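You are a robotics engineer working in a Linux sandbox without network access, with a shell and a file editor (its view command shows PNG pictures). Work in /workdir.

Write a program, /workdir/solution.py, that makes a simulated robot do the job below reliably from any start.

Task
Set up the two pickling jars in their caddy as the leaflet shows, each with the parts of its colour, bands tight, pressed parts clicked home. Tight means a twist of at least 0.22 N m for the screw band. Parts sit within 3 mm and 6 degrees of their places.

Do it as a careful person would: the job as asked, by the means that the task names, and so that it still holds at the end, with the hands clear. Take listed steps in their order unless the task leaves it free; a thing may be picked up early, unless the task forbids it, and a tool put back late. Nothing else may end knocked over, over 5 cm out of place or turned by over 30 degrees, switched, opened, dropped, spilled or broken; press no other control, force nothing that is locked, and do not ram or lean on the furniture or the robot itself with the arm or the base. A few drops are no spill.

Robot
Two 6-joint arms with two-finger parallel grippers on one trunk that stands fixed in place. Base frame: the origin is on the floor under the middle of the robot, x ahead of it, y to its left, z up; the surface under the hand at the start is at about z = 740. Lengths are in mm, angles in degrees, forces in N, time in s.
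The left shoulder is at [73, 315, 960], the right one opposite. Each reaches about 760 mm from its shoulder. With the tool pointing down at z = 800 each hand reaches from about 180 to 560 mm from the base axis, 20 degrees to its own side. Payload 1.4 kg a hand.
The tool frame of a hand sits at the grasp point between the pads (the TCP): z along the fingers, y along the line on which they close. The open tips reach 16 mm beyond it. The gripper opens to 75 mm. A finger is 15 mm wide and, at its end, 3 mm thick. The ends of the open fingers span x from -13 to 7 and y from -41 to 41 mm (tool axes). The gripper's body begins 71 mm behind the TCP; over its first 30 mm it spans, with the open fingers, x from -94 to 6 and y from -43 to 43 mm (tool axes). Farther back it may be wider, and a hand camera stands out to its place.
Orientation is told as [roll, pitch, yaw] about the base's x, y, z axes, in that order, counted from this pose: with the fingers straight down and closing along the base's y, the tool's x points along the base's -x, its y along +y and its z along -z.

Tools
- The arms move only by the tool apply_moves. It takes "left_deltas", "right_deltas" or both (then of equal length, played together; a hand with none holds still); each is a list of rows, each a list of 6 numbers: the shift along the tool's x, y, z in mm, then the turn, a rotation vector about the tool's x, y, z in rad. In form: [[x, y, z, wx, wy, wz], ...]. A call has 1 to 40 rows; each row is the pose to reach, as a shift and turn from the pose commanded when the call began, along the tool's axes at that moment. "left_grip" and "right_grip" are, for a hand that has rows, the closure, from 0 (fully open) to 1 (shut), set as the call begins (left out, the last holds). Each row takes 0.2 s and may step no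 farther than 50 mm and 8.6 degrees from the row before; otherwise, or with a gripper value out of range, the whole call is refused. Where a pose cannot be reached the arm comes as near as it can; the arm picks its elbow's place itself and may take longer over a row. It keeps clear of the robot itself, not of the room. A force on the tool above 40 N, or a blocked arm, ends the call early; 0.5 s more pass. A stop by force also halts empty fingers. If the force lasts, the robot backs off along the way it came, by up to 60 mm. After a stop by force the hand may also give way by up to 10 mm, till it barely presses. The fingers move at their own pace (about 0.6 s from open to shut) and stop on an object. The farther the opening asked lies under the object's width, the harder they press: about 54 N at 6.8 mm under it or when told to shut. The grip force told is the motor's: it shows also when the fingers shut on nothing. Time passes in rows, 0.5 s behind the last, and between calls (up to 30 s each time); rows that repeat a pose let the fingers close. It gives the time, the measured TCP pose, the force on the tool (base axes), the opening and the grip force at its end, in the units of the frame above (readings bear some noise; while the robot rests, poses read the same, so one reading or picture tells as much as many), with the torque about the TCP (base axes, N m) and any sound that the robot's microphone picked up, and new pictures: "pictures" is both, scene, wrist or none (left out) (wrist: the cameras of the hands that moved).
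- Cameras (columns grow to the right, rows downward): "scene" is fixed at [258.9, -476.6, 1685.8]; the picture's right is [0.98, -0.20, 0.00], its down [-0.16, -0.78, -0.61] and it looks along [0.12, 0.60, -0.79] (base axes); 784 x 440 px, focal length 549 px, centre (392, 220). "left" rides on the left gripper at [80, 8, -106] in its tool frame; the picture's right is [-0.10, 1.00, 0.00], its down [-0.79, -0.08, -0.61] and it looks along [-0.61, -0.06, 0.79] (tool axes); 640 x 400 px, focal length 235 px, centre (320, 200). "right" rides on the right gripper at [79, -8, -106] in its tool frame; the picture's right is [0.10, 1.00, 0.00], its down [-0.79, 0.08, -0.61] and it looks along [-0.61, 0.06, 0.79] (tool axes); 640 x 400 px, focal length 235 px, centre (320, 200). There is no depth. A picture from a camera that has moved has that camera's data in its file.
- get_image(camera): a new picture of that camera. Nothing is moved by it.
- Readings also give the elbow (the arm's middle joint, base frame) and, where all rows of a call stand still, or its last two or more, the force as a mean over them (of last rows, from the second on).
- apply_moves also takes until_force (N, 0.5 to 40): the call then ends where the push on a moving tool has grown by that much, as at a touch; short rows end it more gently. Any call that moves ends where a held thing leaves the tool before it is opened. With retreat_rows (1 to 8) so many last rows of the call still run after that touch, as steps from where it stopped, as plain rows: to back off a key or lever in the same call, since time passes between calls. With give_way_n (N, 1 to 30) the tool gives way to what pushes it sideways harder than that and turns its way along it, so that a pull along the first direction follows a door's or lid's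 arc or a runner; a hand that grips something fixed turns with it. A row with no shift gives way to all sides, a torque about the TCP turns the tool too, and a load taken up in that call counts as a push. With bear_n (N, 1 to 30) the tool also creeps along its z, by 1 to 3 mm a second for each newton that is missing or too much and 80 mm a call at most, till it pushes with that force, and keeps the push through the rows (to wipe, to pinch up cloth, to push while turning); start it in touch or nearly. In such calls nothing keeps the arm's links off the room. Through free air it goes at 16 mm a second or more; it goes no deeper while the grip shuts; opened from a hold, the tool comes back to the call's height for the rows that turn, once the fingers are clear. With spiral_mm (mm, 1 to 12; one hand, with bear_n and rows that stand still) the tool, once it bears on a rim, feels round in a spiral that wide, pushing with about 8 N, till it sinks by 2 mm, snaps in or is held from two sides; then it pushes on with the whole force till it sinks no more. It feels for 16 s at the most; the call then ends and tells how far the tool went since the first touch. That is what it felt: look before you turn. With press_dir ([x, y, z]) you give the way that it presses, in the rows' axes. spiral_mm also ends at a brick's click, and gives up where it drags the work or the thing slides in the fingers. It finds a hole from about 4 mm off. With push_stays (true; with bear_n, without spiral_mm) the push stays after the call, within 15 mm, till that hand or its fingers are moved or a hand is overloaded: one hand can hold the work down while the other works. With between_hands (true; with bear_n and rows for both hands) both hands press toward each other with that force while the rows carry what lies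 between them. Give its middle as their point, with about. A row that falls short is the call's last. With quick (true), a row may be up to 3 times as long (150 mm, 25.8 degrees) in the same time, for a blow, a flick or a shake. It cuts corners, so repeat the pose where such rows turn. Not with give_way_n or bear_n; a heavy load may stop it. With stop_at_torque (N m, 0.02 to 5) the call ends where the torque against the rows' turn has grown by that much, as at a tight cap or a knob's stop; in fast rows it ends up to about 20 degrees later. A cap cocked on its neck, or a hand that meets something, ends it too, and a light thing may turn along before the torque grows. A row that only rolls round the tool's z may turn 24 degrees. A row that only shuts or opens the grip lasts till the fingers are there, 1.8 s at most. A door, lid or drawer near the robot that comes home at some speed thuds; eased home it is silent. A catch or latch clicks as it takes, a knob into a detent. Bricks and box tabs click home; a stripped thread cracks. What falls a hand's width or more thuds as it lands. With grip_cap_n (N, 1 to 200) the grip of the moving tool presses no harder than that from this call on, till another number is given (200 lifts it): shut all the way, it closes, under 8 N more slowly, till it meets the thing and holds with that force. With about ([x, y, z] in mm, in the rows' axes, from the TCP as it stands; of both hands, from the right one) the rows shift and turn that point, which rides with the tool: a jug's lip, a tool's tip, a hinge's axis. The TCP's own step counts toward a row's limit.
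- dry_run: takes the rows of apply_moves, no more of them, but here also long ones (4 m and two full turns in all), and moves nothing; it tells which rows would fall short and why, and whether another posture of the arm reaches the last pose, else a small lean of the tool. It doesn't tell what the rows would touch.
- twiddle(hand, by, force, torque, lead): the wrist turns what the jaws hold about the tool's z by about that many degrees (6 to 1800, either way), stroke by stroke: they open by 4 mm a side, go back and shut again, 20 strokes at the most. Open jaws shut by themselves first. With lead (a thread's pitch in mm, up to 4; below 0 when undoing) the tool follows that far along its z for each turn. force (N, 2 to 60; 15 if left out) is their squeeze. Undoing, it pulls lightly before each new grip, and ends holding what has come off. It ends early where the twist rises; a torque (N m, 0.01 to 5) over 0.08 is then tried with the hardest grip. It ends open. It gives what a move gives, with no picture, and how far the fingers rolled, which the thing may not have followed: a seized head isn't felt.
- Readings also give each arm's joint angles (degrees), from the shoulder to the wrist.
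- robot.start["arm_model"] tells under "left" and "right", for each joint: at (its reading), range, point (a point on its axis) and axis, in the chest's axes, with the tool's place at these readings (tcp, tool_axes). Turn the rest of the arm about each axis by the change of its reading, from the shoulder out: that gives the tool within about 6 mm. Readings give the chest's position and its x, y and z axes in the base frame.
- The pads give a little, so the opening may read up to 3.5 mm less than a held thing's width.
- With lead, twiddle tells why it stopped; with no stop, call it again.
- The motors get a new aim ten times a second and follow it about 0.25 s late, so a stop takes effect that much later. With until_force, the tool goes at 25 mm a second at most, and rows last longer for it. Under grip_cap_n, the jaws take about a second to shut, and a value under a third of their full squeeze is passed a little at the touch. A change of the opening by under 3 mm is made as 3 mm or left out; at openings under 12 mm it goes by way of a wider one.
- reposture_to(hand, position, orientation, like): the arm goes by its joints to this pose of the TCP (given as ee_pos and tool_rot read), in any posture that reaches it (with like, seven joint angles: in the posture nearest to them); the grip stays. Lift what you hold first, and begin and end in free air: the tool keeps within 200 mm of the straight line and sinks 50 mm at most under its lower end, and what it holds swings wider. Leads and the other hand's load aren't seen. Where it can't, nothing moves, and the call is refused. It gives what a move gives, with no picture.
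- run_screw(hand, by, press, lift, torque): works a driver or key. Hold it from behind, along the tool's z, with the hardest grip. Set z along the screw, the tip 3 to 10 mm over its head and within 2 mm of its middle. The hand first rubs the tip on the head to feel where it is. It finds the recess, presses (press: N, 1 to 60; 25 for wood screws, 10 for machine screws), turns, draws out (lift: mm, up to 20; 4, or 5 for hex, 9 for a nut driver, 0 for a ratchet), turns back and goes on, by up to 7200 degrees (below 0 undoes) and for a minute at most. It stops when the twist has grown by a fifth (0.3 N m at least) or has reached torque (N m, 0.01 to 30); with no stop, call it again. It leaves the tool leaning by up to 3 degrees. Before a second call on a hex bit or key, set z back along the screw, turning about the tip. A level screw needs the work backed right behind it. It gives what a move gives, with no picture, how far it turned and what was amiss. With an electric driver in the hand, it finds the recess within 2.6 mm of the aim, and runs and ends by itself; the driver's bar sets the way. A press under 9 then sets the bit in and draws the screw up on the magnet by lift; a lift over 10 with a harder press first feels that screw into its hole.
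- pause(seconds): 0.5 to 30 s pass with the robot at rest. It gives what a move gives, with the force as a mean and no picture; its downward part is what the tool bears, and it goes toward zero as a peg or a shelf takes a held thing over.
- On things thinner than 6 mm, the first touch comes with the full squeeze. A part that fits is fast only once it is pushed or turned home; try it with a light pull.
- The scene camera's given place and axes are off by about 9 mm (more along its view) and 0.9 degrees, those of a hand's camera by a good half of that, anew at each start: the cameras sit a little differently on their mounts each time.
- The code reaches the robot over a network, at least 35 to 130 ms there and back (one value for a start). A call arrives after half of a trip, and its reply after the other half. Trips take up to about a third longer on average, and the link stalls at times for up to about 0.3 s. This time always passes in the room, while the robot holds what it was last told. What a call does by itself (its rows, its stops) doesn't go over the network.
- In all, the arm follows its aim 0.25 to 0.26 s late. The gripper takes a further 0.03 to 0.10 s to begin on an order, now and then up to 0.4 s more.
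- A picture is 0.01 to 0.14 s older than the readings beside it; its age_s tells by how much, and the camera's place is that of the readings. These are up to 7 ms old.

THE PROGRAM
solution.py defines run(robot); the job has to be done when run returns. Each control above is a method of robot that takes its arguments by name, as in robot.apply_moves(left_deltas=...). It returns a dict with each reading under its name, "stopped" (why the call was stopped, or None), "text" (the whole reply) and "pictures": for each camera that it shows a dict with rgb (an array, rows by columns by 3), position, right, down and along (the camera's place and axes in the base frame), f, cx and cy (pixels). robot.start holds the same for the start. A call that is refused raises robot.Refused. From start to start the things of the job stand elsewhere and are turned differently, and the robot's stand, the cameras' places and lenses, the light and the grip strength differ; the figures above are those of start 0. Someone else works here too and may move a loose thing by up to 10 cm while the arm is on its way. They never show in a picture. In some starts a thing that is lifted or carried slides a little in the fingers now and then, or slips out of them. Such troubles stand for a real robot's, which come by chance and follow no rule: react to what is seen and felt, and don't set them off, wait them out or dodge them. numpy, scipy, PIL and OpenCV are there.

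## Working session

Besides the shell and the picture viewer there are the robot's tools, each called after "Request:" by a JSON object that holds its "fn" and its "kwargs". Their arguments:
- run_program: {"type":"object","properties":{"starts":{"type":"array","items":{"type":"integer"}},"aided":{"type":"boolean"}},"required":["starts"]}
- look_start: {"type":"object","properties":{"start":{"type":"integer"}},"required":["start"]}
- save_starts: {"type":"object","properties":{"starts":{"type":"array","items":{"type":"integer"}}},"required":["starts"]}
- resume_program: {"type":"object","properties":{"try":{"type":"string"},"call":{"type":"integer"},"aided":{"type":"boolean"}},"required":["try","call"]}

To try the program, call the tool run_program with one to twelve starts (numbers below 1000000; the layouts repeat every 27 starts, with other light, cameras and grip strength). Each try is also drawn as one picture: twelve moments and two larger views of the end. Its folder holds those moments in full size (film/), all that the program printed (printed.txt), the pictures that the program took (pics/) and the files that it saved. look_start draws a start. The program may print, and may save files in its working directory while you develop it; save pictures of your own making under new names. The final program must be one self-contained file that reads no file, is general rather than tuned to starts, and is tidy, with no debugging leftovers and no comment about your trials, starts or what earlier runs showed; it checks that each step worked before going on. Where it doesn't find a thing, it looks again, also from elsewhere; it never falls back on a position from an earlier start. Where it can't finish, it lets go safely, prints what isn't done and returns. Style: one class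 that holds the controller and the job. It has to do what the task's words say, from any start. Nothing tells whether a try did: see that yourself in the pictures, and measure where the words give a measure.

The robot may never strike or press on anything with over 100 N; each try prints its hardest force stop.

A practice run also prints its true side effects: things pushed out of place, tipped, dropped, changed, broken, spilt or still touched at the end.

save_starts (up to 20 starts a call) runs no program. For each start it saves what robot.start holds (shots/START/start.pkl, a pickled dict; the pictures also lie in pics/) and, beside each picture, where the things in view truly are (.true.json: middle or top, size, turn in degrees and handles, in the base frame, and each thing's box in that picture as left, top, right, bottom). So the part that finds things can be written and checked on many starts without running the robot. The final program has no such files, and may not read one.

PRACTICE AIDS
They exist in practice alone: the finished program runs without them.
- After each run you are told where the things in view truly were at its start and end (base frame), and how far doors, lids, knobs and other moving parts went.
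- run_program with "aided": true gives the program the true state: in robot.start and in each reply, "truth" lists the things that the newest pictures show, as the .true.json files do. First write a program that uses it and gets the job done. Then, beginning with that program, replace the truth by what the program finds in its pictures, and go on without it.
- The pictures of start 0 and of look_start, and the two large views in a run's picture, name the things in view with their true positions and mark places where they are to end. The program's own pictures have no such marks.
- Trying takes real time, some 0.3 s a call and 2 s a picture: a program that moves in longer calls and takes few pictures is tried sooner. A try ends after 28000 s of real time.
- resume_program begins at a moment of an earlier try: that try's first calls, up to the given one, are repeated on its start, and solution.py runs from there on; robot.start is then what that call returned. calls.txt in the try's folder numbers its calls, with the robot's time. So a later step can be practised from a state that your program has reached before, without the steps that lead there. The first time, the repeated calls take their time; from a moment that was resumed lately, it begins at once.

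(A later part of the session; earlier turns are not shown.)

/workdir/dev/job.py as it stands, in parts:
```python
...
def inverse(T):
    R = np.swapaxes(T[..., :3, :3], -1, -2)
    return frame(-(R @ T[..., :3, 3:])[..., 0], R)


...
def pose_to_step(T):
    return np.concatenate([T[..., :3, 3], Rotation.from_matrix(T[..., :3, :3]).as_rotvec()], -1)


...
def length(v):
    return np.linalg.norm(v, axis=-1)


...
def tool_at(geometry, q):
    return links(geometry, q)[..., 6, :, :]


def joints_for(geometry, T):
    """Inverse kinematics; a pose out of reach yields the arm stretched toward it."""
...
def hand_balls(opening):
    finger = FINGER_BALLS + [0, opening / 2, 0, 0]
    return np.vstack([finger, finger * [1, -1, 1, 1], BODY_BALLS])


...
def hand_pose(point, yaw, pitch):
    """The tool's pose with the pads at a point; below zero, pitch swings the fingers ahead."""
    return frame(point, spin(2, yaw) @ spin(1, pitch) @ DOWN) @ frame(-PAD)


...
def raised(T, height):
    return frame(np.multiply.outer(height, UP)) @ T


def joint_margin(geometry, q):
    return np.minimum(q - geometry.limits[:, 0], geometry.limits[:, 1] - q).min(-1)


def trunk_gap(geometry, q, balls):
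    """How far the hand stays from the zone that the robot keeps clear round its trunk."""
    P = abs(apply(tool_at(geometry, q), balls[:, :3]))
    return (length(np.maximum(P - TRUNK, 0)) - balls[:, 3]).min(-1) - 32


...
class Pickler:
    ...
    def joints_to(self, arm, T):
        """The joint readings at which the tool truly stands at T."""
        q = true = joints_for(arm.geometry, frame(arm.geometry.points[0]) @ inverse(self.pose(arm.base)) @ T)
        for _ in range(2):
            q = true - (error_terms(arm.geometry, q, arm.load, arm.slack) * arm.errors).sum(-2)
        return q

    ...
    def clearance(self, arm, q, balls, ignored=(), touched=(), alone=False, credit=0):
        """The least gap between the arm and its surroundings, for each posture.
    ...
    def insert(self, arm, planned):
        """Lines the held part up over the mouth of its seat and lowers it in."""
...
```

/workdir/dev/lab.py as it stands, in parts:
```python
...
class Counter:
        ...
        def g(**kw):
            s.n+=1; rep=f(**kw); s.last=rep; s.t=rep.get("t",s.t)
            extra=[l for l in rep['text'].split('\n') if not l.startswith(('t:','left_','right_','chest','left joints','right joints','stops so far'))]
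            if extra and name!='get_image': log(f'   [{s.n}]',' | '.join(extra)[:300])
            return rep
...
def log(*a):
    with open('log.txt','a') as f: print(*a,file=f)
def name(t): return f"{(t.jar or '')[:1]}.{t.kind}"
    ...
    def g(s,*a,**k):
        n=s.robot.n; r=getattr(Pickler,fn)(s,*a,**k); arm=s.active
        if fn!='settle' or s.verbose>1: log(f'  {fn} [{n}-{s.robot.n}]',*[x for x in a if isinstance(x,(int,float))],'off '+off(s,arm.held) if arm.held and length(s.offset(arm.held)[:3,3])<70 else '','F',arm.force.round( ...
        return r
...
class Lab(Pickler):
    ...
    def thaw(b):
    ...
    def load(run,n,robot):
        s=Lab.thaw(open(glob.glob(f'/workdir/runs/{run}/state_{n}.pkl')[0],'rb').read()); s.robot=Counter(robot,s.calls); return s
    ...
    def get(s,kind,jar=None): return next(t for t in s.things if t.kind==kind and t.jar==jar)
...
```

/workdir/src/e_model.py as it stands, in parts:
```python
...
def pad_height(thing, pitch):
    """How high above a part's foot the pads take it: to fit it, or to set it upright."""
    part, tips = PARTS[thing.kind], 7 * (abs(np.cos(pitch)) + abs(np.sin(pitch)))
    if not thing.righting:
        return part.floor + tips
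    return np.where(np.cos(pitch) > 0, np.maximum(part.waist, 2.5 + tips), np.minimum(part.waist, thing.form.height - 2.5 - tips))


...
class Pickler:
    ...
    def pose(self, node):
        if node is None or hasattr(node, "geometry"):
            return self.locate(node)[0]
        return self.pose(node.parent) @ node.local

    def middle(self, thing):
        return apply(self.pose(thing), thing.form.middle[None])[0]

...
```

Request:
{"fn": "run_program", "kwargs": {"starts": [103,104,105,106,107,108,109,110,111,112,118,126]}}

```text
start 103: the program ran to its end; ended at 1406 s after 852 calls; force stops 0; side effects: none; picture: runs/043_start103/film.png
truly, at the start (base frame, mm): jar caddy middle [505.0, -100.0, 757.0], turned -90.0 degrees; cabbage jar middle [552.0, 93.0, 791.0], turned 65.0 degrees; pickle weight middle [415.0, 306.0, 754.0], turned 124.0 degrees; purple jar lid middle [479.0, 212.0, 749.0], turned -104.0 degrees; float bell middle [639.0, 157.0, 755.0], turned 144.0 degrees; carrot jar middle [363.0, -524.0, 791.0], turned 26.0 degrees; pickle weight middle [311.0, 28.0, 754.0], turned -167.0 degrees; orange jar lid middle [367.0, -63.0, 749.0], turned -110.0 degrees; float bell middle [472.0, -344.0, 755.0], turned 149.0 degrees; wooden tamper middle [373.0, -234.0, 803.0], turned -109.0 degrees; screw band middle [370.0, 150.0, 747.0], turned -13.0 degrees; purple grommet middle [288.0, -123.0, 748.0], turned 178.0 degrees; purple airlock middle [503.0, 384.0, 756.0], turned -162.0 degrees; purple dust cap middle [578.0, 280.0, 747.0], turned 134.0 degrees; screw band middle [619.0, -117.0, 747.0], turned 154.0 degrees; orange grommet middle [528.0, -467.0, 748.0], turned 160.0 degrees
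truly, at the end (base frame, mm): jar caddy middle [505.0, -100.0, 757.0], turned -90.0 degrees; cabbage jar middle [505.0, -32.0, 801.0], turned -92.0 degrees; pickle weight middle [507.0, -33.0, 837.0], turned 93.0 degrees; purple jar lid middle [506.0, -32.0, 856.0], turned -122.0 degrees; float bell middle [506.0, -33.0, 901.0], turned 127.0 degrees; carrot jar middle [505.0, -168.0, 801.0], turned -92.0 degrees; pickle weight middle [507.0, -167.0, 837.0], turned 159.0 degrees; orange jar lid middle [505.0, -168.0, 856.0], turned -159.0 degrees; float bell middle [505.0, -168.0, 901.0], turned 167.0 degrees; wooden tamper middle [504.0, -100.0, 802.0], turned -124.0 degrees; screw band middle [505.0, -32.0, 849.0], turned -141.0 degrees; purple grommet middle [506.0, -32.0, 866.0], turned 141.0 degrees; purple airlock middle [506.0, -32.0, 890.0], turned 127.0 degrees; purple dust cap middle [506.0, -32.0, 916.0], turned 102.0 degrees; screw band middle [505.0, -168.0, 849.0], turned 82.0 degrees; orange grommet middle [505.0, -168.0, 866.0], turned 171.0 degrees
orange lid: things stand otherwise than planned
Both jars are set up.

start 104: the program ran to its end; ended at 2387 s after 1727 calls; force stops 0; side effects: none; picture: runs/043_start104/film.png
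truly, at the start (base frame, mm): jar caddy middle [545.0, -111.0, 757.0], turned -85.0 degrees; cabbage jar middle [690.0, 156.0, 791.0], turned 10.0 degrees; pickle weight middle [494.0, 283.0, 754.0], turned -173.0 degrees; purple jar lid middle [398.0, 179.0, 749.0], turned -99.0 degrees; float bell middle [353.0, 29.0, 755.0], turned -2.0 degrees; carrot jar middle [378.0, -561.0, 791.0], turned -104.0 degrees; pickle weight middle [501.0, -347.0, 754.0], turned -107.0 degrees; orange jar lid middle [365.0, -339.0, 749.0], turned 62.0 degrees; float bell middle [370.0, -220.0, 755.0], turned -3.0 degrees; wooden tamper middle [313.0, -182.0, 803.0], turned -105.0 degrees; screw band middle [417.0, 54.0, 747.0], turned 75.0 degrees; purple grommet middle [322.0, 196.0, 748.0], turned 4.0 degrees; purple airlock middle [406.0, -116.0, 756.0], turned 176.0 degrees; purple dust cap middle [638.0, 242.0, 747.0], turned 145.0 degrees; screw band middle [311.0, -85.0, 747.0], turned -48.0 degrees; orange grommet middle [646.0, -293.0, 748.0], turned -75.0 degrees
truly, at the end (base frame, mm): jar caddy middle [545.0, -112.0, 757.0], turned -85.0 degrees; cabbage jar middle [539.0, -44.0, 801.0], turned -85.0 degrees; pickle weight middle [537.0, -44.0, 837.0], turned 147.0 degrees; purple jar lid middle [538.0, -44.0, 856.0], turned -125.0 degrees; float bell middle [538.0, -41.0, 901.0], turned -52.0 degrees; carrot jar middle [550.0, -178.0, 801.0], turned -85.0 degrees; pickle weight middle [550.0, -178.0, 837.0], turned -87.0 degrees; orange jar lid middle [550.0, -179.0, 856.0], turned 109.0 degrees; float bell middle [551.0, -179.0, 901.0], turned -42.0 degrees; wooden tamper middle [544.0, -112.0, 802.0], turned -145.0 degrees; screw band middle [539.0, -44.0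, 849.0], turned -29.0 degrees; purple grommet middle [538.0, -44.0, 866.0], turned -41.0 degrees; purple airlock middle [538.0, -44.0, 890.0], turned -179.0 degrees; purple dust cap middle [538.0, -44.0, 916.0], turned 87.0 degrees; screw band middle [550.0, -178.0, 849.0], turned 178.0 degrees; orange grommet middle [550.0, -179.0, 866.0], turned -51.0 degrees
orange lid: things stand otherwise than planned
purple cap: stopped in row 13 (left hand): the arm was blocked; the commanded pose is now the measured one
purple cap: stopped in row 9 (right hand): the arm was blocked; the commanded pose is now the measured one
Both jars are set up.

start 105: the program ran to its end; ended at 1537 s after 912 calls; force stops 0; side effects: none; picture: runs/043_start105/film.png
truly, at the start (base frame, mm): jar caddy middle [519.0, -241.0, 757.0], turned -98.0 degrees; cabbage jar middle [691.0, 93.0, 791.0], turned 23.0 degrees; pickle weight middle [529.0, 229.0, 754.0], turned -171.0 degrees; purple jar lid middle [439.0, -8.0, 749.0], turned 133.0 degrees; float bell middle [639.0, -96.0, 755.0], turned -98.0 degrees; carrot jar middle [394.0, -144.0, 791.0], turned -82.0 degrees; pickle weight middle [364.0, -343.0, 754.0], turned 79.0 degrees; orange jar lid middle [686.0, -518.0, 749.0], turned 85.0 degrees; float bell middle [643.0, -337.0, 755.0], turned 127.0 degrees; wooden tamper middle [332.0, -252.0, 803.0], turned -71.0 degrees; screw band middle [567.0, 3.0, 747.0], turned -106.0 degrees; purple grommet middle [326.0, -130.0, 748.0], turned 13.0 degrees; purple airlock middle [453.0, 279.0, 756.0], turned -18.0 degrees; purple dust cap middle [463.0, 111.0, 747.0], turned -41.0 degrees; screw band middle [308.0, -515.0, 747.0], turned -115.0 degrees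; orange grommet middle [467.0, -510.0, 748.0], turned 34.0 degrees
truly, at the end (base frame, mm): jar caddy middle [519.0, -241.0, 757.0], turned -98.0 degrees; cabbage jar middle [528.0, -173.0, 801.0], turned -100.0 degrees; pickle weight middle [529.0, -173.0, 837.0], turned -174.0 degrees; purple jar lid middle [527.0, -173.0, 856.0], turned 107.0 degrees; float bell middle [527.0, -174.0, 901.0], turned -79.0 degrees; carrot jar middle [509.0, -308.0, 801.0], turned -101.0 degrees; pickle weight middle [509.0, -308.0, 837.0], turned 82.0 degrees; orange jar lid middle [508.0, -309.0, 856.0], turned 101.0 degrees; float bell middle [508.0, -309.0, 901.0], turned 115.0 degrees; wooden tamper middle [518.0, -241.0, 802.0], turned -109.0 degrees; screw band middle [528.0, -173.0, 849.0], turned 150.0 degrees; purple grommet middle [527.0, -173.0, 866.0], turned -3.0 degrees; purple airlock middle [527.0, -173.0, 890.0], turned -140.0 degrees; purple dust cap middle [527.0, -173.0, 916.0], turned -67.0 degrees; screw band middle [509.0, -308.0, 849.0], turned 169.0 degrees; orange grommet middle [508.0, -309.0, 866.0], turned 72.0 degrees
purple weight: things stand otherwise than planned
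Both jars are set up.

start 106: the program ran to its end; ended at 2185 s after 1455 calls; force stops 0; side effects: none; picture: runs/043_start106/film.png
truly, at the start (base frame, mm): jar caddy middle [588.0, -54.0, 757.0], turned -95.0 degrees; cabbage jar middle [645.0, 143.0, 791.0], turned -94.0 degrees; pickle weight middle [540.0, 166.0, 754.0], turned 122.0 degrees; purple jar lid middle [429.0, -23.0, 749.0], turned -179.0 degrees; float bell middle [470.0, 117.0, 755.0], turned 136.0 degrees; carrot jar middle [660.0, -254.0, 791.0], turned -175.0 degrees; pickle weight middle [388.0, -412.0, 754.0], turned -150.0 degrees; orange jar lid middle [414.0, -253.0, 749.0], turned -170.0 degrees; float bell middle [548.0, -269.0, 755.0], turned 89.0 degrees; wooden tamper middle [414.0, -109.0, 803.0], turned -122.0 degrees; screw band middle [472.0, 346.0, 747.0], turned 150.0 degrees; purple grommet middle [412.0, 49.0, 748.0], turned 30.0 degrees; purple airlock middle [425.0, 215.0, 756.0], turned -82.0 degrees; purple dust cap middle [727.0, 236.0, 747.0], turned -126.0 degrees; screw band middle [762.0, -394.0, 747.0], turned -127.0 degrees; orange grommet middle [543.0, -399.0, 748.0], turned 10.0 degrees
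truly, at the end (base frame, mm): jar caddy middle [588.0, -53.0, 757.0], turned -95.0 degrees; cabbage jar middle [592.0, 15.0, 801.0], turned -95.0 degrees; purple jar lid middle [591.0, 16.0, 856.0], turned -171.0 degrees; float bell middle [593.0, 15.0, 901.0], turned 131.0 degrees; carrot jar middle [582.0, -121.0, 801.0], turned -96.0 degrees; pickle weight middle [584.0, -122.0, 837.0], turned -108.0 degrees; orange jar lid middle [582.0, -120.0, 856.0], turned -162.0 degrees; float bell middle [583.0, -119.0, 901.0], turned 112.0 degrees; wooden tamper middle [587.0, -53.0, 802.0], turned -157.0 degrees; screw band middle [592.0, 15.0, 849.0], turned 7.0 degrees; purple grommet middle [591.0, 16.0, 866.0], turned 31.0 degrees; purple airlock middle [591.0, 16.0, 890.0], turned 160.0 degrees; purple dust cap middle [591.0, 16.0, 916.0], turned -130.0 degrees; screw band middle [582.0, -121.0, 849.0], turned 172.0 degrees; orange grommet middle [582.0, -120.0, 866.0], turned 46.0 degrees; orange airlock middle [582.0, -120.0, 890.0], turned 151.0 degrees
orange jar: stopped in row 5 (right hand): the held thing left the tool; the commanded pose is now the measured one
purple weight: it doesn't go in
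purple band: a pose is out of reach
purple grommet: stopped in row 8 (left hand): the arm was blocked (hand on something outside); the commanded pose is now the measured one
purple grommet: stopped in row 11 (left hand): the arm was blocked (hand on something outside); the commanded pose is now the measured one
purple grommet: stopped in row 9 (right hand): the arm was blocked (hand on something outside); the commanded pose is now the measured one
purple airlock: stopped in row 12 (left hand): the arm was blocked; the commanded pose is now the measured one
Both jars are set up.

start 107: the program ran to its end; ended at 1972 s after 1090 calls; force stops 0; side effects: none; picture: runs/043_start107/film.png
truly, at the start (base frame, mm): jar caddy middle [556.0, -194.0, 757.0], turned -91.0 degrees; cabbage jar middle [421.0, -151.0, 791.0], turned -100.0 degrees; pickle weight middle [392.0, -451.0, 754.0], turned -136.0 degrees; purple jar lid middle [389.0, 22.0, 749.0], turned -31.0 degrees; float bell middle [710.0, -96.0, 755.0], turned -54.0 degrees; carrot jar middle [356.0, -560.0, 791.0], turned 173.0 degrees; pickle weight middle [384.0, -69.0, 754.0], turned -69.0 degrees; orange jar lid middle [650.0, -674.0, 749.0], turned -144.0 degrees; float bell middle [712.0, -203.0, 755.0], turned 99.0 degrees; wooden tamper middle [450.0, -305.0, 803.0], turned -81.0 degrees; screw band middle [591.0, -6.0, 747.0], turned -92.0 degrees; purple grommet middle [580.0, 253.0, 748.0], turned 143.0 degrees; purple airlock middle [475.0, 123.0, 756.0], turned -145.0 degrees; purple dust cap middle [481.0, 228.0, 747.0], turned -58.0 degrees; screw band middle [503.0, -469.0, 747.0], turned -152.0 degrees; orange grommet middle [549.0, -367.0, 748.0], turned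 -121.0 degrees
truly, at the end (base frame, mm): jar caddy middle [556.0, -195.0, 757.0], turned -91.0 degrees; cabbage jar middle [557.0, -126.0, 801.0], turned -92.0 degrees; pickle weight middle [555.0, -261.0, 837.0], turned -109.0 degrees; purple jar lid middle [556.0, -126.0, 856.0], turned -48.0 degrees; float bell middle [557.0, -126.0, 901.0], turned -95.0 degrees; carrot jar middle [554.0, -262.0, 801.0], turned -93.0 degrees; pickle weight middle [556.0, -126.0, 837.0], turned -91.0 degrees; orange jar lid middle [554.0, -262.0, 856.0], turned -118.0 degrees; float bell middle [675.0, -182.0, 755.0], turned 46.0 degrees; wooden tamper middle [450.0, -305.0, 803.0], turned -81.0 degrees; screw band middle [557.0, -126.0, 849.0], turned 171.0 degrees; purple grommet middle [556.0, -126.0, 866.0], turned 48.0 degrees; purple airlock middle [556.0, -126.0, 890.0], turned 132.0 degrees; purple dust cap middle [481.0, 228.0, 747.0], turned -58.0 degrees; screw band middle [554.0, -262.0, 849.0], turned 111.0 degrees; orange grommet middle [554.0, -262.0, 866.0], turned -108.0 degrees
purple grommet: it isn't seen where it was
purple grommet: it isn't seen where it was
purple grommet: it isn't seen where it was
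purple grommet: the fingers missed it
purple grommet: it doesn't go in
purple grommet: it doesn't go home
orange airlock: stopped in row 5 (left hand): the arm was blocked; the commanded pose is now the measured one
orange bell: the fingers missed it
orange bell: there is no way to take it there
orange bell: it isn't seen where it was
orange bell: there is no way to take it there
Not done: orange bell, purple cap, orange cap, tamper

start 108: the program ran to its end; ended at 1192 s after 735 calls; force stops 0; side effects: none; picture: runs/043_start108/film.png
truly, at the start (base frame, mm): jar caddy middle [471.0, 171.0, 757.0], turned -91.0 degrees; cabbage jar middle [686.0, 474.0, 791.0], turned -69.0 degrees; pickle weight middle [525.0, 356.0, 754.0], turned -32.0 degrees; purple jar lid middle [357.0, 602.0, 749.0], turned 151.0 degrees; float bell middle [546.0, 430.0, 755.0], turned -39.0 degrees; carrot jar middle [558.0, -9.0, 791.0], turned 159.0 degrees; pickle weight middle [303.0, -118.0, 754.0], turned 119.0 degrees; orange jar lid middle [443.0, -283.0, 749.0], turned -164.0 degrees; float bell middle [315.0, 64.0, 755.0], turned -138.0 degrees; wooden tamper middle [274.0, 202.0, 803.0], turned -104.0 degrees; screw band middle [314.0, 306.0, 747.0], turned -11.0 degrees; purple grommet middle [594.0, 525.0, 748.0], turned 140.0 degrees; purple airlock middle [579.0, 216.0, 756.0], turned -100.0 degrees; purple dust cap middle [304.0, 416.0, 747.0], turned -21.0 degrees; screw band middle [443.0, -15.0, 747.0], turned 176.0 degrees; orange grommet middle [345.0, 233.0, 748.0], turned 28.0 degrees
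truly, at the end (base frame, mm): jar caddy middle [471.0, 171.0, 757.0], turned -91.0 degrees; cabbage jar middle [471.0, 240.0, 801.0], turned -92.0 degrees; pickle weight middle [472.0, 241.0, 837.0], turned -52.0 degrees; purple jar lid middle [471.0, 240.0, 856.0], turned 87.0 degrees; float bell middle [471.0, 240.0, 901.0], turned -57.0 degrees; carrot jar middle [470.0, 103.0, 801.0], turned -92.0 degrees; pickle weight middle [470.0, 102.0, 837.0], turned 146.0 degrees; orange jar lid middle [470.0, 103.0, 856.0], turned -122.0 degrees; float bell middle [470.0, 103.0, 901.0], turned -125.0 degrees; wooden tamper middle [470.0, 172.0, 802.0], turned -46.0 degrees; screw band middle [471.0, 240.0, 849.0], turned -65.0 degrees; purple grommet middle [471.0, 240.0, 866.0], turned 110.0 degrees; purple airlock middle [471.0, 240.0, 890.0], turned -100.0 degrees; purple dust cap middle [471.0, 240.0, 916.0], turned -69.0 degrees; screw band middle [470.0, 103.0, 849.0], turned 123.0 degrees; orange grommet middle [470.0, 103.0, 866.0], turned 25.0 degrees
Both jars are set up.

start 109: the program ran to its end; ended at 3744 s after 2632 calls; force stops 0; side effects: none; picture: runs/043_start109/film.png
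truly, at the start (base frame, mm): jar caddy middle [489.0, -55.0, 757.0], turned -91.0 degrees; cabbage jar middle [516.0, 129.0, 791.0], turned -62.0 degrees; pickle weight middle [460.0, 234.0, 754.0], turned -146.0 degrees; purple jar lid middle [489.0, 443.0, 749.0], turned 54.0 degrees; float bell middle [475.0, 293.0, 755.0], turned 176.0 degrees; carrot jar middle [610.0, 31.0, 791.0], turned -142.0 degrees; pickle weight middle [577.0, -259.0, 754.0], turned 134.0 degrees; orange jar lid middle [338.0, -234.0, 749.0], turned -21.0 degrees; float bell middle [459.0, -345.0, 755.0], turned -65.0 degrees; wooden tamper middle [332.0, -117.0, 803.0], turned -62.0 degrees; screw band middle [302.0, 265.0, 747.0], turned 84.0 degrees; purple grommet middle [358.0, 141.0, 748.0], turned 173.0 degrees; purple airlock middle [676.0, 209.0, 756.0], turned -32.0 degrees; purple dust cap middle [462.0, 352.0, 747.0], turned -103.0 degrees; screw band middle [345.0, -34.0, 747.0], turned 78.0 degrees; orange grommet middle [638.0, -360.0, 748.0], turned 116.0 degrees
truly, at the end (base frame, mm): jar caddy middle [489.0, -55.0, 757.0], turned -91.0 degrees; cabbage jar middle [492.0, 13.0, 801.0], turned -91.0 degrees; pickle weight middle [494.0, 13.0, 837.0], turned -177.0 degrees; purple jar lid middle [492.0, 12.0, 856.0], turned -9.0 degrees; float bell middle [382.0, 74.0, 750.0], turned 53.0 degrees; carrot jar middle [488.0, -123.0, 801.0], turned -94.0 degrees; pickle weight middle [488.0, -123.0, 837.0], turned 161.0 degrees; orange jar lid middle [487.0, -123.0, 856.0], turned -10.0 degrees; float bell middle [487.0, -122.0, 901.0], turned -39.0 degrees; wooden tamper middle [332.0, -117.0, 803.0], turned -62.0 degrees; screw band middle [492.0, 13.0, 849.0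], turned -86.0 degrees; purple grommet middle [492.0, 12.0, 866.0], turned 126.0 degrees; purple airlock middle [492.0, 12.0, 890.0], turned -117.0 degrees; screw band middle [488.0, -123.0, 849.0], turned -28.0 degrees; orange grommet middle [487.0, -123.0, 866.0], turned 139.0 degrees; orange airlock middle [487.0, -123.0, 890.0], turned -137.0 degrees
purple grommet: stopped in row 5 (right hand): the held thing left the tool; the commanded pose is now the measured one
purple bell: stopped in row 12 (left hand): the held thing left the tool; the commanded pose is now the measured one
purple bell: it doesn't go in
purple bell: it doesn't go in
purple bell: it doesn't go in
purple bell: it doesn't go in
purple bell: it doesn't go in
purple bell: it doesn't go in
purple bell: it doesn't go in
purple bell: it doesn't go in
purple bell: it doesn't go in
purple bell: it doesn't go in
purple bell: it doesn't go in
purple bell: it doesn't go in
purple bell: it doesn't go in
purple bell: it doesn't go in
purple bell: stopped in row 6 (right hand): the held thing left the tool; the commanded pose is now the measured one
Not done: purple bell, purple cap, orange cap, tamper

start 110: the program ran to its end; ended at 1325 s after 823 calls; force stops 0; side effects: none; picture: runs/043_start110/film.png
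truly, at the start (base frame, mm): jar caddy middle [463.0, 207.0, 757.0], turned -99.0 degrees; cabbage jar middle [421.0, 447.0, 791.0], turned -80.0 degrees; pickle weight middle [362.0, 2.0, 754.0], turned -130.0 degrees; purple jar lid middle [412.0, 571.0, 749.0], turned -94.0 degrees; float bell middle [351.0, 300.0, 755.0], turned -178.0 degrees; carrot jar middle [415.0, -209.0, 791.0], turned -11.0 degrees; pickle weight middle [484.0, -35.0, 754.0], turned 10.0 degrees; orange jar lid middle [283.0, -63.0, 749.0], turned 29.0 degrees; float bell middle [319.0, -166.0, 755.0], turned -76.0 degrees; wooden tamper middle [277.0, 221.0, 803.0], turned -127.0 degrees; screw band middle [291.0, 461.0, 747.0], turned -133.0 degrees; purple grommet middle [292.0, 587.0, 748.0], turned -18.0 degrees; purple airlock middle [516.0, 410.0, 756.0], turned 39.0 degrees; purple dust cap middle [645.0, 543.0, 747.0], turned -110.0 degrees; screw band middle [371.0, -98.0, 747.0], turned 5.0 degrees; orange grommet middle [545.0, -22.0, 748.0], turned 89.0 degrees
truly, at the end (base frame, mm): jar caddy middle [463.0, 207.0, 757.0], turned -99.0 degrees; cabbage jar middle [473.0, 275.0, 801.0], turned -100.0 degrees; pickle weight middle [473.0, 274.0, 837.0], turned -96.0 degrees; purple jar lid middle [473.0, 275.0, 856.0], turned -135.0 degrees; float bell middle [473.0, 274.0, 901.0], turned 171.0 degrees; carrot jar middle [452.0, 140.0, 801.0], turned -100.0 degrees; pickle weight middle [450.0, 141.0, 837.0], turned 31.0 degrees; orange jar lid middle [451.0, 141.0, 856.0], turned 63.0 degrees; float bell middle [451.0, 142.0, 901.0], turned -46.0 degrees; wooden tamper middle [462.0, 208.0, 802.0], turned -60.0 degrees; screw band middle [473.0, 274.0, 849.0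], turned 62.0 degrees; purple grommet middle [473.0, 275.0, 866.0], turned -77.0 degrees; purple airlock middle [473.0, 275.0, 890.0], turned -103.0 degrees; purple dust cap middle [473.0, 275.0, 916.0], turned -136.0 degrees; screw band middle [452.0, 140.0, 849.0], turned -56.0 degrees; orange grommet middle [451.0, 141.0, 866.0], turned 89.0 degrees
Both jars are set up.

start 111: the program ran to its end; ended at 1535 s after 936 calls; force stops 0; side effects: none; picture: runs/043_start111/film.png
truly, at the start (base frame, mm): jar caddy middle [555.0, -200.0, 757.0], turned -90.0 degrees; cabbage jar middle [496.0, 116.0, 791.0], turned 149.0 degrees; pickle weight middle [557.0, 5.0, 754.0], turned 159.0 degrees; purple jar lid middle [488.0, 230.0, 749.0], turned -119.0 degrees; float bell middle [432.0, -79.0, 755.0], turned -91.0 degrees; carrot jar middle [620.0, -420.0, 791.0], turned -74.0 degrees; pickle weight middle [398.0, -507.0, 754.0], turned -116.0 degrees; orange jar lid middle [413.0, -356.0, 749.0], turned -177.0 degrees; float bell middle [643.0, -203.0, 755.0], turned -13.0 degrees; wooden tamper middle [389.0, -171.0, 803.0], turned -106.0 degrees; screw band middle [591.0, 196.0, 747.0], turned 9.0 degrees; purple grommet middle [696.0, -164.0, 748.0], turned 91.0 degrees; purple airlock middle [571.0, 300.0, 756.0], turned 170.0 degrees; purple dust cap middle [738.0, 175.0, 747.0], turned -50.0 degrees; screw band middle [504.0, -618.0, 747.0], turned 43.0 degrees; orange grommet middle [389.0, -270.0, 748.0], turned -15.0 degrees
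truly, at the end (base frame, mm): jar caddy middle [555.0, -200.0, 757.0], turned -90.0 degrees; cabbage jar middle [555.0, -132.0, 801.0], turned -92.0 degrees; pickle weight middle [555.0, -131.0, 837.0], turned 143.0 degrees; purple jar lid middle [554.0, -132.0, 856.0], turned -152.0 degrees; float bell middle [554.0, -129.0, 901.0], turned -101.0 degrees; carrot jar middle [555.0, -268.0, 801.0], turned -92.0 degrees; pickle weight middle [556.0, -267.0, 837.0], turned -87.0 degrees; orange jar lid middle [554.0, -268.0, 856.0], turned -134.0 degrees; float bell middle [553.0, -268.0, 901.0], turned -1.0 degrees; wooden tamper middle [554.0, -201.0, 802.0], turned -135.0 degrees; screw band middle [555.0, -132.0, 849.0], turned -133.0 degrees; purple grommet middle [554.0, -132.0, 865.0], turned 49.0 degrees; purple airlock middle [554.0, -132.0, 890.0], turned 157.0 degrees; purple dust cap middle [554.0, -132.0, 916.0], turned -92.0 degrees; screw band middle [555.0, -268.0, 849.0], turned -7.0 degrees; orange grommet middle [554.0, -268.0, 866.0], turned -10.0 degrees
orange lid: things stand otherwise than planned
Both jars are set up.

start 112: the program ran to its end; ended at 1337 s after 794 calls; force stops 0; side effects: none; picture: runs/043_start112/film.png
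truly, at the start (base frame, mm): jar caddy middle [453.0, 7.0, 757.0], turned -83.0 degrees; cabbage jar middle [355.0, 259.0, 791.0], turned 149.0 degrees; pickle weight middle [321.0, -4.0, 754.0], turned 94.0 degrees; purple jar lid middle [553.0, 196.0, 749.0], turned -24.0 degrees; float bell middle [299.0, 186.0, 755.0], turned -77.0 degrees; carrot jar middle [376.0, -298.0, 791.0], turned -129.0 degrees; pickle weight middle [266.0, -205.0, 754.0], turned 3.0 degrees; orange jar lid middle [326.0, 116.0, 749.0], turned 11.0 degrees; float bell middle [577.0, -394.0, 755.0], turned -55.0 degrees; wooden tamper middle [312.0, -113.0, 803.0], turned -87.0 degrees; screw band middle [406.0, 391.0, 747.0], turned -64.0 degrees; purple grommet middle [351.0, 49.0, 748.0], turned -143.0 degrees; purple airlock middle [491.0, 396.0, 756.0], turned -114.0 degrees; purple dust cap middle [259.0, 262.0, 747.0], turned 136.0 degrees; screw band middle [271.0, -400.0, 747.0], turned -84.0 degrees; orange grommet middle [357.0, -174.0, 748.0], turned -166.0 degrees
truly, at the end (base frame, mm): jar caddy middle [453.0, 7.0, 757.0], turned -83.0 degrees; cabbage jar middle [444.0, 74.0, 801.0], turned -85.0 degrees; pickle weight middle [444.0, 74.0, 837.0], turned 115.0 degrees; purple jar lid middle [443.0, 74.0, 856.0], turned -33.0 degrees; float bell middle [442.0, 75.0, 901.0], turned -41.0 degrees; carrot jar middle [460.0, -61.0, 801.0], turned -83.0 degrees; pickle weight middle [459.0, -61.0, 837.0], turned 41.0 degrees; orange jar lid middle [461.0, -62.0, 856.0], turned -11.0 degrees; float bell middle [461.0, -60.0, 901.0], turned -15.0 degrees; wooden tamper middle [452.0, 7.0, 802.0], turned -124.0 degrees; screw band middle [444.0, 74.0, 849.0], turned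 114.0 degrees; purple grommet middle [443.0, 74.0, 866.0], turned -105.0 degrees; purple airlock middle [443.0, 74.0, 890.0], turned 176.0 degrees; purple dust cap middle [443.0, 74.0, 916.0], turned 23.0 degrees; screw band middle [460.0, -61.0, 849.0], turned -95.0 degrees; orange grommet middle [461.0, -62.0, 866.0], turned -165.0 degrees
Both jars are set up.

start 118: the program ran to its end; ended at 401 s after 206 calls; force stops 0; side effects: none; picture: runs/043_start118/film.png
truly, at the start (base frame, mm): jar caddy middle [367.0, 165.0, 757.0], turned 84.0 degrees; cabbage jar middle [229.0, 442.0, 791.0], turned -147.0 degrees; pickle weight middle [191.0, 309.0, 754.0], turned 48.0 degrees; purple jar lid middle [351.0, 398.0, 749.0], turned -153.0 degrees; float bell middle [505.0, 359.0, 755.0], turned 67.0 degrees; carrot jar middle [335.0, -317.0, 791.0], turned -144.0 degrees; pickle weight middle [322.0, -98.0, 754.0], turned 99.0 degrees; orange jar lid middle [254.0, -225.0, 749.0], turned 95.0 degrees; float bell middle [233.0, 113.0, 755.0], turned 49.0 degrees; wooden tamper middle [250.0, 204.0, 803.0], turned -87.0 degrees; screw band middle [561.0, 478.0, 747.0], turned -68.0 degrees; purple grommet middle [254.0, 260.0, 748.0], turned 164.0 degrees; purple airlock middle [404.0, 590.0, 756.0], turned -113.0 degrees; purple dust cap middle [353.0, 508.0, 747.0], turned -161.0 degrees; screw band middle [522.0, 50.0, 747.0], turned 129.0 degrees; orange grommet middle [229.0, -125.0, 748.0], turned 91.0 degrees
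truly, at the end (base frame, mm): jar caddy middle [367.0, 165.0, 757.0], turned 84.0 degrees; cabbage jar middle [359.0, 98.0, 801.0], turned 84.0 degrees; pickle weight middle [191.0, 309.0, 754.0], turned 48.0 degrees; purple jar lid middle [351.0, 398.0, 749.0], turned -153.0 degrees; float bell middle [505.0, 359.0, 755.0], turned 67.0 degrees; carrot jar middle [374.0, 232.0, 801.0], turned 84.0 degrees; pickle weight middle [359.0, 98.0, 837.0], turned 107.0 degrees; orange jar lid middle [254.0, -225.0, 749.0], turned 95.0 degrees; float bell middle [233.0, 113.0, 755.0], turned 49.0 degrees; wooden tamper middle [250.0, 204.0, 803.0], turned -87.0 degrees; screw band middle [561.0, 478.0, 747.0], turned -68.0 degrees; purple grommet middle [254.0, 260.0, 748.0], turned 164.0 degrees; purple airlock middle [404.0, 590.0, 756.0], turned -113.0 degrees; purple dust cap middle [353.0, 508.0, 747.0], turned -161.0 degrees; screw band middle [522.0, 50.0, 747.0], turned 129.0 degrees; orange grommet middle [229.0, -125.0, 748.0], turned 91.0 degrees
orange weight: it is out of reach
orange weight: it is out of reach
Not done: orange weight, purple lid, orange lid, purple band, orange band, purple grommet, orange grommet, purple airlock, orange airlock, orange bell, purple bell, purple cap, orange cap, tamper

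start 126: the program ran to its end; ended at 1520 s after 824 calls; force stops 0; side effects: none; picture: runs/043_start126/film.png
truly, at the start (base frame, mm): jar caddy middle [472.0, -146.0, 757.0], turned -94.0 degrees; cabbage jar middle [629.0, -42.0, 791.0], turned -89.0 degrees; pickle weight middle [318.0, 178.0, 754.0], turned -90.0 degrees; purple jar lid middle [343.0, 1.0, 749.0], turned -135.0 degrees; float bell middle [681.0, 152.0, 755.0], turned -35.0 degrees; carrot jar middle [398.0, -480.0, 791.0], turned -45.0 degrees; pickle weight middle [608.0, -151.0, 754.0], turned 106.0 degrees; orange jar lid middle [333.0, -79.0, 749.0], turned -13.0 degrees; float bell middle [304.0, -441.0, 755.0], turned 151.0 degrees; wooden tamper middle [351.0, -225.0, 803.0], turned -103.0 degrees; screw band middle [479.0, 101.0, 747.0], turned 93.0 degrees; purple grommet middle [566.0, 18.0, 748.0], turned -32.0 degrees; purple airlock middle [400.0, 223.0, 756.0], turned 2.0 degrees; purple dust cap middle [315.0, 91.0, 747.0], turned -48.0 degrees; screw band middle [409.0, -346.0, 747.0], turned 74.0 degrees; orange grommet middle [473.0, -350.0, 748.0], turned 78.0 degrees
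truly, at the end (base frame, mm): jar caddy middle [475.0, -77.0, 757.0], turned -94.0 degrees; cabbage jar middle [479.0, -10.0, 801.0], turned -95.0 degrees; pickle weight middle [479.0, -11.0, 837.0], turned -109.0 degrees; purple jar lid middle [479.0, -9.0, 856.0], turned -155.0 degrees; float bell middle [477.0, -12.0, 901.0], turned -41.0 degrees; carrot jar middle [470.0, -145.0, 801.0], turned -96.0 degrees; pickle weight middle [470.0, -145.0, 837.0], turned 101.0 degrees; orange jar lid middle [469.0, -145.0, 856.0], turned -33.0 degrees; float bell middle [304.0, -441.0, 755.0], turned 151.0 degrees; wooden tamper middle [351.0, -225.0, 803.0], turned -103.0 degrees; screw band middle [479.0, -10.0, 849.0], turned -35.0 degrees; purple airlock middle [479.0, -9.0, 890.0], turned -126.0 degrees; screw band middle [470.0, -145.0, 849.0], turned 5.0 degrees; orange grommet middle [469.0, -145.0, 866.0], turned 90.0 degrees; orange airlock middle [469.0, -145.0, 890.0], turned 149.0 degrees; orange dust cap middle [576.0, -334.0, 747.0], turned 15.0 degrees
orange bell: it can't be found
orange bell: it is out of reach
Not done: orange bell, purple cap, orange cap, tamper
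```

```bash
cd /workdir/runs/043_start118; grep -v "glide\|settle" log.txt | cut -c1-420 | tail -42; grep -h "plan.*weight" ../*start37/log.txt ../*start10/log.txt | head
```

```text
   look 133:
 plan p.jar left cost 0.5 [358. 101. 858.] yaw 9 lean -5 -> seat [360. 104. 858.] yaw -81 lean -5 (0.1s)
   look 136:
   look 138: p.jar(258,0.96,0.72)
  close_on [138-141] off [ 0.2  0.1 -0.1] tilt 0.4 F [-0.7  1.   1.3] Mz -0.03 w 48.1
   look 143: p.jar(284,0.94,0.79) off [ 1.5  1.3 35.2] tilt 0.7
 plan p.jar left cost 0.3 held -> seat [360. 104. 857.] yaw -81 lean -5 (0.0s)
   look 145: p.jar(284,0.91,0.74) off [-3.7 -0.6 42.7] tilt 0.8
   look 152: p.jar(285,0.92,0.75) off [ 0.4  1.1 26.3] tilt 0.3
   look 157: p.jar(285,0.93,0.78) off [-1.1 -1.  26.7] tilt 0.2
   look 162: p.jar(285,0.93,0.77) off [-0.5 -0.7 27.5] tilt 0.2
  bear [163-165] 3 off [-0.5  1.7  8.9] tilt 0.4 F [-0.9  0.7 -2.1] Mz 0.02 w 48.1
  bear [167-169] 2 off [-1.   1.1 -0.9] tilt 0.3 F [-0.4  0.3 -0.3] Mz 0.0 w 48.1
  insert [143-169] off [-1.   1.1 -0.9] tilt 0.3 F [-0.4  0.3 -0.3] Mz 0.0 w 48.1
   look 173: p.jar(231,0.98,0.81)
  leave [169-173]  F [ 0.2  0.4 -0.7] Mz -0.02 w 60.1
== p.jar at call 173 t 341.7 real 49598
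 DONE p.jar [-0.3  0.5 -0.8] tilt 0.1 [ 2. -4. -4.  0.]
== o.weight at call 173 t 341.7 real 49598
 plan o.weight left cost inf [182. 314. 768.] yaw 0 lean -60 -> seat [369. 243. 852.] yaw -51 lean -60 (0.3s)
MISHAP [173] o.weight: it is out of reach ['g', 'drag']
== p.weight at call 173 t 341.7 real 49601
 plan p.weight right cost 0.0 [321. -96. 772.] yaw 45 lean -20 -> seat [357.  99. 855.] yaw 54 lean -20 (0.1s)
   look 177: p.weight(129,0.99,0.68)
   look 179: p.weight(133,0.97,0.69)
  close_on [179-182]  F [-0.2 -1.1  0.8] Mz 0.0 w 12.8
   look 184: p.weight(135,0.80,0.75)
 plan p.weight right cost 0.0 held -> seat [357.  99. 855.] yaw 54 lean -20 (0.0s)
   look 186: p.weight(135,0.81,0.77) off [-1.3 -1.  48.9] tilt 0.1
   look 192: p.jar(188,0.85,0.74) p.weight(134,0.81,0.81) off [ 0.1  0.4 33.1] tilt 0.2
  bear [193-195] 3 off [-1.7  1.2 18.9] tilt 0.5 F [-0.1 -0.2 -0.3] Mz 0.0 w 12.8
   look 200: p.jar(211,0.60,0.74) p.weight(134,0.81,0.78) off [-0.6  0.5  0.4] tilt 0.0
  insert [184-200] off [-0.6  0.5  0.4] tilt 0.0 F [-2.3 -3.4  0. ] Mz -0.05 w 12.8
   look 205: p.jar(211,0.67,0.76) p.weight(129,0.99,0.74)
  leave [200-205]  F [-0.6  0.   0. ] Mz 0.0 w 23.8
== p.weight at call 205 t 390.5 real 49647
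 DONE p.weight [-0.5  0.3  1.1] tilt 0.5 
== o.weight at call 205 t 390.5 real 49647
 plan o.weight left cost inf [183. 314. 768.] yaw 0 lean -60 -> seat [369. 243. 852.] yaw -51 lean -60 (0.3s)
MISHAP [205] o.weight: it is out of reach ['g', 'drag']
== end at call 206 t 401.0 real 49656
cpu 101.696626625
 plan p.weight right cost 0.0 [320. -99. 772.] yaw 45 lean -20 -> seat [357.  96. 855.] yaw 55 lean -20 (0.1s)
 plan p.weight right cost 0.0 held -> seat [357.  96. 855.] yaw 55 lean -20 (0.0s)
 plan o.weight left cost 39.2 [193. 316. 773.] yaw 65 lean 20 -> seat [376. 235. 856.] yaw -96 lean 19 (3.7s)
 plan o.weight left cost 16.4 held -> seat [376. 236. 856.] yaw -96 lean 19 (1.9s)
 plan p.weight right cost 0.0 [323. -96. 772.] yaw 45 lean -20 -> seat [359.  99. 855.] yaw 54 lean -20 (0.1s)
 plan p.weight right cost 0.0 held -> seat [359.  98. 854.] yaw 54 lean -20 (0.0s)
```

```bash
cd /workdir/dev; cat > t1.py <<'E'
from lab import *
c=Lab.thaw(open('/workdir/runs/043_start118/state_173.pkl','rb').read()); t=c.get('weight','orange'); pose=c.pose(t); print(pose[:3,3],[c.pose(a.base)[:3,3] for a in c.arms]); print(np.degrees(c.arms[0].geometry.limits).round())
for o in c.things:
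    if length(c.middle(o)[:2]-pose[:2,3])<170: print(name(o),c.middle(o).round())
balls=hand_balls(t.width+16)
for arm in c.arms:
  R=[]
  for p in range(-60,61,5):
    for y in range(0,360,10):
        T=hand_pose(pose[:3,3]+pad_height(t,np.radians(p))*UP,np.radians(y),np.radians(p)); q=c.joints_to(arm,raised(T,np.array([0,17,35])))
        m=np.degrees(joint_margin(arm.geometry,q).min()); tg=trunk_gap(arm.geometry,q,balls).min(); g=c.clearance(arm,q,balls,[t],[None],alone=True,credit=100).min()
        R.append((min(m-8,tg-3,g-3),p,y,m,tg,g,np.degrees(q[0]).round()))
  R.sort(key=lambda r:-r[0]); print(arm.side)
  for r in R[:14]: print(*[np.round(x,1) for x in r])
E
python t1.py
```

```text
[190.74 313.76 740.05] [array([ 62.57, 302.35, 918.82]), array([  60.79, -299.72,  917.57])]
[[-173.  148.]
 [ -88.  118.]
 [ -71.   85.]
 [-165.   -2.]
 [ -88.   88.]
 [-118.  118.]]
o.weight [191. 314. 754.]
p.grommet [254. 265. 748.]
.tamper [251. 208. 803.]
.holder [251. 208. 755.]
left
3.9 50 20 20.0 6.9 9.0 [ 13.  53.  24. -27.  -6.   6.]
3.9 40 20 27.7 6.9 15.7 [ 13.  44.  32. -36.  -5.   7.]
3.9 45 20 23.9 6.9 12.7 [ 13.  49.  28. -32.  -5.   6.]
2.4 50 30 21.1 5.4 9.0 [ 19.  53.  25. -28.  -9.   9.]
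2.3 40 30 28.7 5.3 30.2 [ 18.  43.  34. -37.  -8.  11.]
2.3 45 30 24.9 5.3 19.7 [ 19.  48.  29. -33.  -9.  10.]
1.2 50 40 22.7 4.2 9.0 [ 25.  52.  27. -30. -12.  12.]
1.2 45 40 26.5 4.2 19.7 [ 24.  47.  31. -34. -12.  13.]
1.2 40 40 30.2 4.2 30.2 [ 24.  42.  36. -39. -11.  14.]
0.5 50 50 24.8 3.5 9.0 [ 30.  51.  30. -32. -16.  15.]
0.4 45 50 28.5 3.4 19.7 [ 30.  46.  34. -37. -15.  16.]
0.4 40 50 32.1 3.4 30.2 [ 29.  41.  38. -41. -14.  18.]
0.2 50 60 27.4 3.2 9.0 [ 36.  50.  33. -35. -19.  18.]
0.1 45 60 31.0 3.1 19.7 [ 35.  45.  37. -39. -18.  20.]
right
-11.5 -50 130 9.6 -4.1 -8.5 [ 70.  78. -58. -53.  41.  48.]
-11.9 -50 140 0.6 -6.5 -8.9 [ 69.  84. -70. -36.  46.  62.]
-12.6 -55 130 23.3 2.4 -9.6 [ 69.  74. -46. -64.  45.  46.]
-14.1 -55 140 0.6 -0.3 -11.1 [ 68.  85. -70. -40.  50.  60.]
-15.2 -55 110 51.6 -12.2 -10.9 [ 72.  63. -19. -93.  30.  24.]
-15.9 -45 130 0.6 -12.9 -10.8 [ 71.  83. -70. -41.  37.  49.]
-17.5 -60 140 0.6 2.5 -14.5 [ 67.  87. -70. -44.  55.  58.]
-17.6 -60 130 32.0 4.6 -14.6 [ 68.  72. -39. -74.  49.  43.]
-17.6 -60 110 55.7 -8.8 -14.6 [  71.   62.  -14. -103.   32.   21.]
-18.7 -50 110 44.0 -15.7 -9.6 [ 72.  64. -26. -83.  27.  26.]
-19.2 -50 150 0.6 -16.2 -13.1 [ 69.  84. -70. -24.  49.  77.]
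-19.4 -45 140 0.6 -16.4 -6.9 [ 70.  83. -70. -33.  41.  62.]
-20.2 -60 100 54.4 -17.2 -14.6 [  73.   60.   -7. -111.   22.   14.]
-20.8 -45 120 21.3 -15.3 -17.8 [ 72.  72. -47. -60.  31.  38.]
```

```bash
cd /workdir; cat > solution.py <<'E'
import sys; sys.path.insert(0,'/workdir/dev')
from lab import *
def run(robot):
    s=Lab.load('043_start118',206,robot); arm=s.arms[0]
    for yaw,pitch,y,z in [(20,40,314,770),(20,25,314,770),(20,10,314,770),(90,0,314,770),(70,20,314,770),(20,40,150,770),(20,40,450,770),(100,-20,314,770)]:
        T0=tool_at(arm.geometry,arm.command)
        out=[]
        for x in range(230,120,-8):
            T=hand_pose((x,y,z),np.radians(yaw),np.radians(pitch)); mid=hand_pose((300,y,z+100),np.radians(yaw),np.radians(pitch))
            rows=pose_to_step(inverse(T0)@np.array([mid,T]))
            rep=robot.dry_run(left_deltas=rows.tolist()); q=joints_for(arm.geometry,T)
            out.append((x,round(trunk_gap(arm.geometry,q,hand_balls(arm.opening))),round(np.degrees(joint_margin(arm.geometry,q))),rep['text'][:260]))
            if 'row 2' in rep['text']: break
        log(yaw,pitch,y,z,arm.opening,out[-2][:3] if len(out)>1 else '',out[-1])
E
```

```text
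(no output)
```

Request:
{"fn": "resume_program", "kwargs": {"try": "043_start118", "call": 206}}

```text
start 118: the program ran to its end; ended at 403 s after 59 calls; force stops 0; side effects: none; picture: runs/044_start118/film.png
truly, at the start (base frame, mm): jar caddy middle [367.0, 165.0, 757.0], turned 84.0 degrees; cabbage jar middle [229.0, 442.0, 791.0], turned -147.0 degrees; pickle weight middle [191.0, 309.0, 754.0], turned 48.0 degrees; purple jar lid middle [351.0, 398.0, 749.0], turned -153.0 degrees; float bell middle [505.0, 359.0, 755.0], turned 67.0 degrees; carrot jar middle [335.0, -317.0, 791.0], turned -144.0 degrees; pickle weight middle [322.0, -98.0, 754.0], turned 99.0 degrees; orange jar lid middle [254.0, -225.0, 749.0], turned 95.0 degrees; float bell middle [233.0, 113.0, 755.0], turned 49.0 degrees; wooden tamper middle [250.0, 204.0, 803.0], turned -87.0 degrees; screw band middle [561.0, 478.0, 747.0], turned -68.0 degrees; purple grommet middle [254.0, 260.0, 748.0], turned 164.0 degrees; purple airlock middle [404.0, 590.0, 756.0], turned -113.0 degrees; purple dust cap middle [353.0, 508.0, 747.0], turned -161.0 degrees; screw band middle [522.0, 50.0, 747.0], turned 129.0 degrees; orange grommet middle [229.0, -125.0, 748.0], turned 91.0 degrees
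truly, at the end (base frame, mm): jar caddy middle [367.0, 165.0, 757.0], turned 84.0 degrees; cabbage jar middle [359.0, 98.0, 801.0], turned 84.0 degrees; pickle weight middle [191.0, 309.0, 754.0], turned 48.0 degrees; purple jar lid middle [351.0, 398.0, 749.0], turned -153.0 degrees; float bell middle [505.0, 359.0, 755.0], turned 67.0 degrees; carrot jar middle [374.0, 232.0, 801.0], turned 84.0 degrees; pickle weight middle [359.0, 98.0, 837.0], turned 107.0 degrees; orange jar lid middle [254.0, -225.0, 749.0], turned 95.0 degrees; float bell middle [233.0, 113.0, 755.0], turned 49.0 degrees; wooden tamper middle [250.0, 204.0, 803.0], turned -87.0 degrees; screw band middle [561.0, 478.0, 747.0], turned -68.0 degrees; purple grommet middle [254.0, 260.0, 748.0], turned 164.0 degrees; purple airlock middle [404.0, 590.0, 756.0], turned -113.0 degrees; purple dust cap middle [353.0, 508.0, 747.0], turned -161.0 degrees; screw band middle [522.0, 50.0, 747.0], turned 129.0 degrees; orange grommet middle [229.0, -125.0, 748.0], turned 91.0 degrees
```

```bash
cut -c1-420 /workdir/runs/044_start118/log.txt
```

```text
20 40 314 770 60.1 (166, -20, 37) (158, -28, 38, "left hand would fall short: row 2 (row 2: the arm would meet the robot's body; short by 18.0 mm and 0.0 degrees; no clear posture reaches the last pose from here; it does with the tool turned by [-23.0, 14.0, 14.0] degrees about the base axes)")
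20 25 314 770 60.1 (174, -44, 36) (166, -52, 34, "left hand would fall short: row 2 (row 2: the arm would meet the robot's body; short by 13.0 mm and 0.0 degrees; no clear posture reaches the last pose from here; it does with the tool turned by [-10.0, 28.0, 0.0] degrees about the base axes)")
20 10 314 770 60.1 (190, -57, 27) (182, -57, 25, "left hand would fall short: row 2 (row 2: the arm would meet the robot's body; short by 17.0 mm and 0.0 degrees; no clear posture reaches the last pose from here; it does with the tool turned by [-13.0, 6.0, 2.0] degrees about the base axes)")
90 0 314 770 60.1 (222, -2, 18) (214, -10, 16, "left hand would fall short: row 2 (row 2: the arm would meet the robot's body; short by 8.0 mm and 0.0 degrees; no clear posture reaches the last pose from here; it does with the tool turned by [-11.0, 11.0, 0.0] degrees about the base axes)")
70 20 314 770 60.1 (214, 3, 31) (206, -5, 30, "left hand would fall short: row 2 (row 2: the arm would meet the robot's body; short by 4.0 mm and 0.0 degrees; no clear posture reaches the last pose from here; it does with the tool turned by [-14.0, 5.0, 0.0] degrees about the base axes)")
20 40 150 770 60.1 (166, -20, 43) (158, -28, 44, "left hand would fall short: row 2 (row 2: the arm would meet the robot's body; short by 19.0 mm and 0.0 degrees; no clear posture reaches the last pose from here; it does with the tool turned by [-10.0, 28.0, 0.0] degrees about the base axes)")
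20 40 450 770 60.1 (134, -31, 33) (126, -35, 34, 'left hand would fall short: row 1, 2 (row 1: joint 4 at its end (1 is at the shoulder); short by 38.0 mm and 11.0 degrees; no clear posture reaches the last pose from here; it does with the tool turned by [-10.0, 28.0, 0.0] degrees about the base axes)')
100 -20 314 770 60.1 (230, 10, 16) (222, 2, 15, "left hand would fall short: row 2 (row 2: the arm would meet the robot's body; short by 8.0 mm and 0.0 degrees; no clear posture reaches the last pose from here; it does with the tool turned by [-2.0, 14.0, 5.0] degrees about the base axes)")
```

```bash
cd /workdir; cat > solution.py <<'E'
import sys; sys.path.insert(0,'/workdir/dev')
from lab import *
def run(robot):
    s=Lab.load('043_start118',206,robot); arm=s.arms[0]; rng=np.random.default_rng(1); data=[]
    T0=tool_at(arm.geometry,arm.command); t0=time.time()
    while len(data)<170 and time.time()-t0<800:
        yaw,pitch,y,z=rng.uniform(-130,130),rng.uniform(-45,50),rng.uniform(-50,520),rng.choice([760,780,850,920,1000])
        P=lambda x:hand_pose((x,y,z),np.radians(yaw),np.radians(pitch))
        xs=np.arange(330,90,-3); q=joints_for(arm.geometry,hand_pose(np.c_[xs,0*xs+y,0*xs+z],np.radians(yaw),np.radians(pitch)))
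        ok=np.logical_and.accumulate(joint_margin(arm.geometry,q)>0.06); g=trunk_gap(arm.geometry,q,hand_balls(arm.opening))
        if ok.sum()<5 or g[ok].min()>-15 or g[0]<10: continue
        def hit(x):
            t=robot.dry_run(left_deltas=pose_to_step(inverse(T0)@np.array([P(330),P(x)])).tolist())['text']
            return None if 'row 1' in t or ('row 2' in t and "robot's body" not in t) else 'row 2' in t
        lo,hi=xs[ok][-1],min(xs[g>0][-1]+25,330)
        h=hit(lo)
        if h is None: continue
        if not h: data.append((yaw,pitch,y,z,lo,0)); continue
        while hi-lo>2.5:
            m=(lo+hi)/2
            if hit(m): lo=m
            else: hi=m
        data.append((yaw,pitch,y,z,hi,1))
    pickle.dump((arm.geometry,arm.opening,np.array(data)),open('trunk.pkl','wb'))
E
```

```text
(no output)
```

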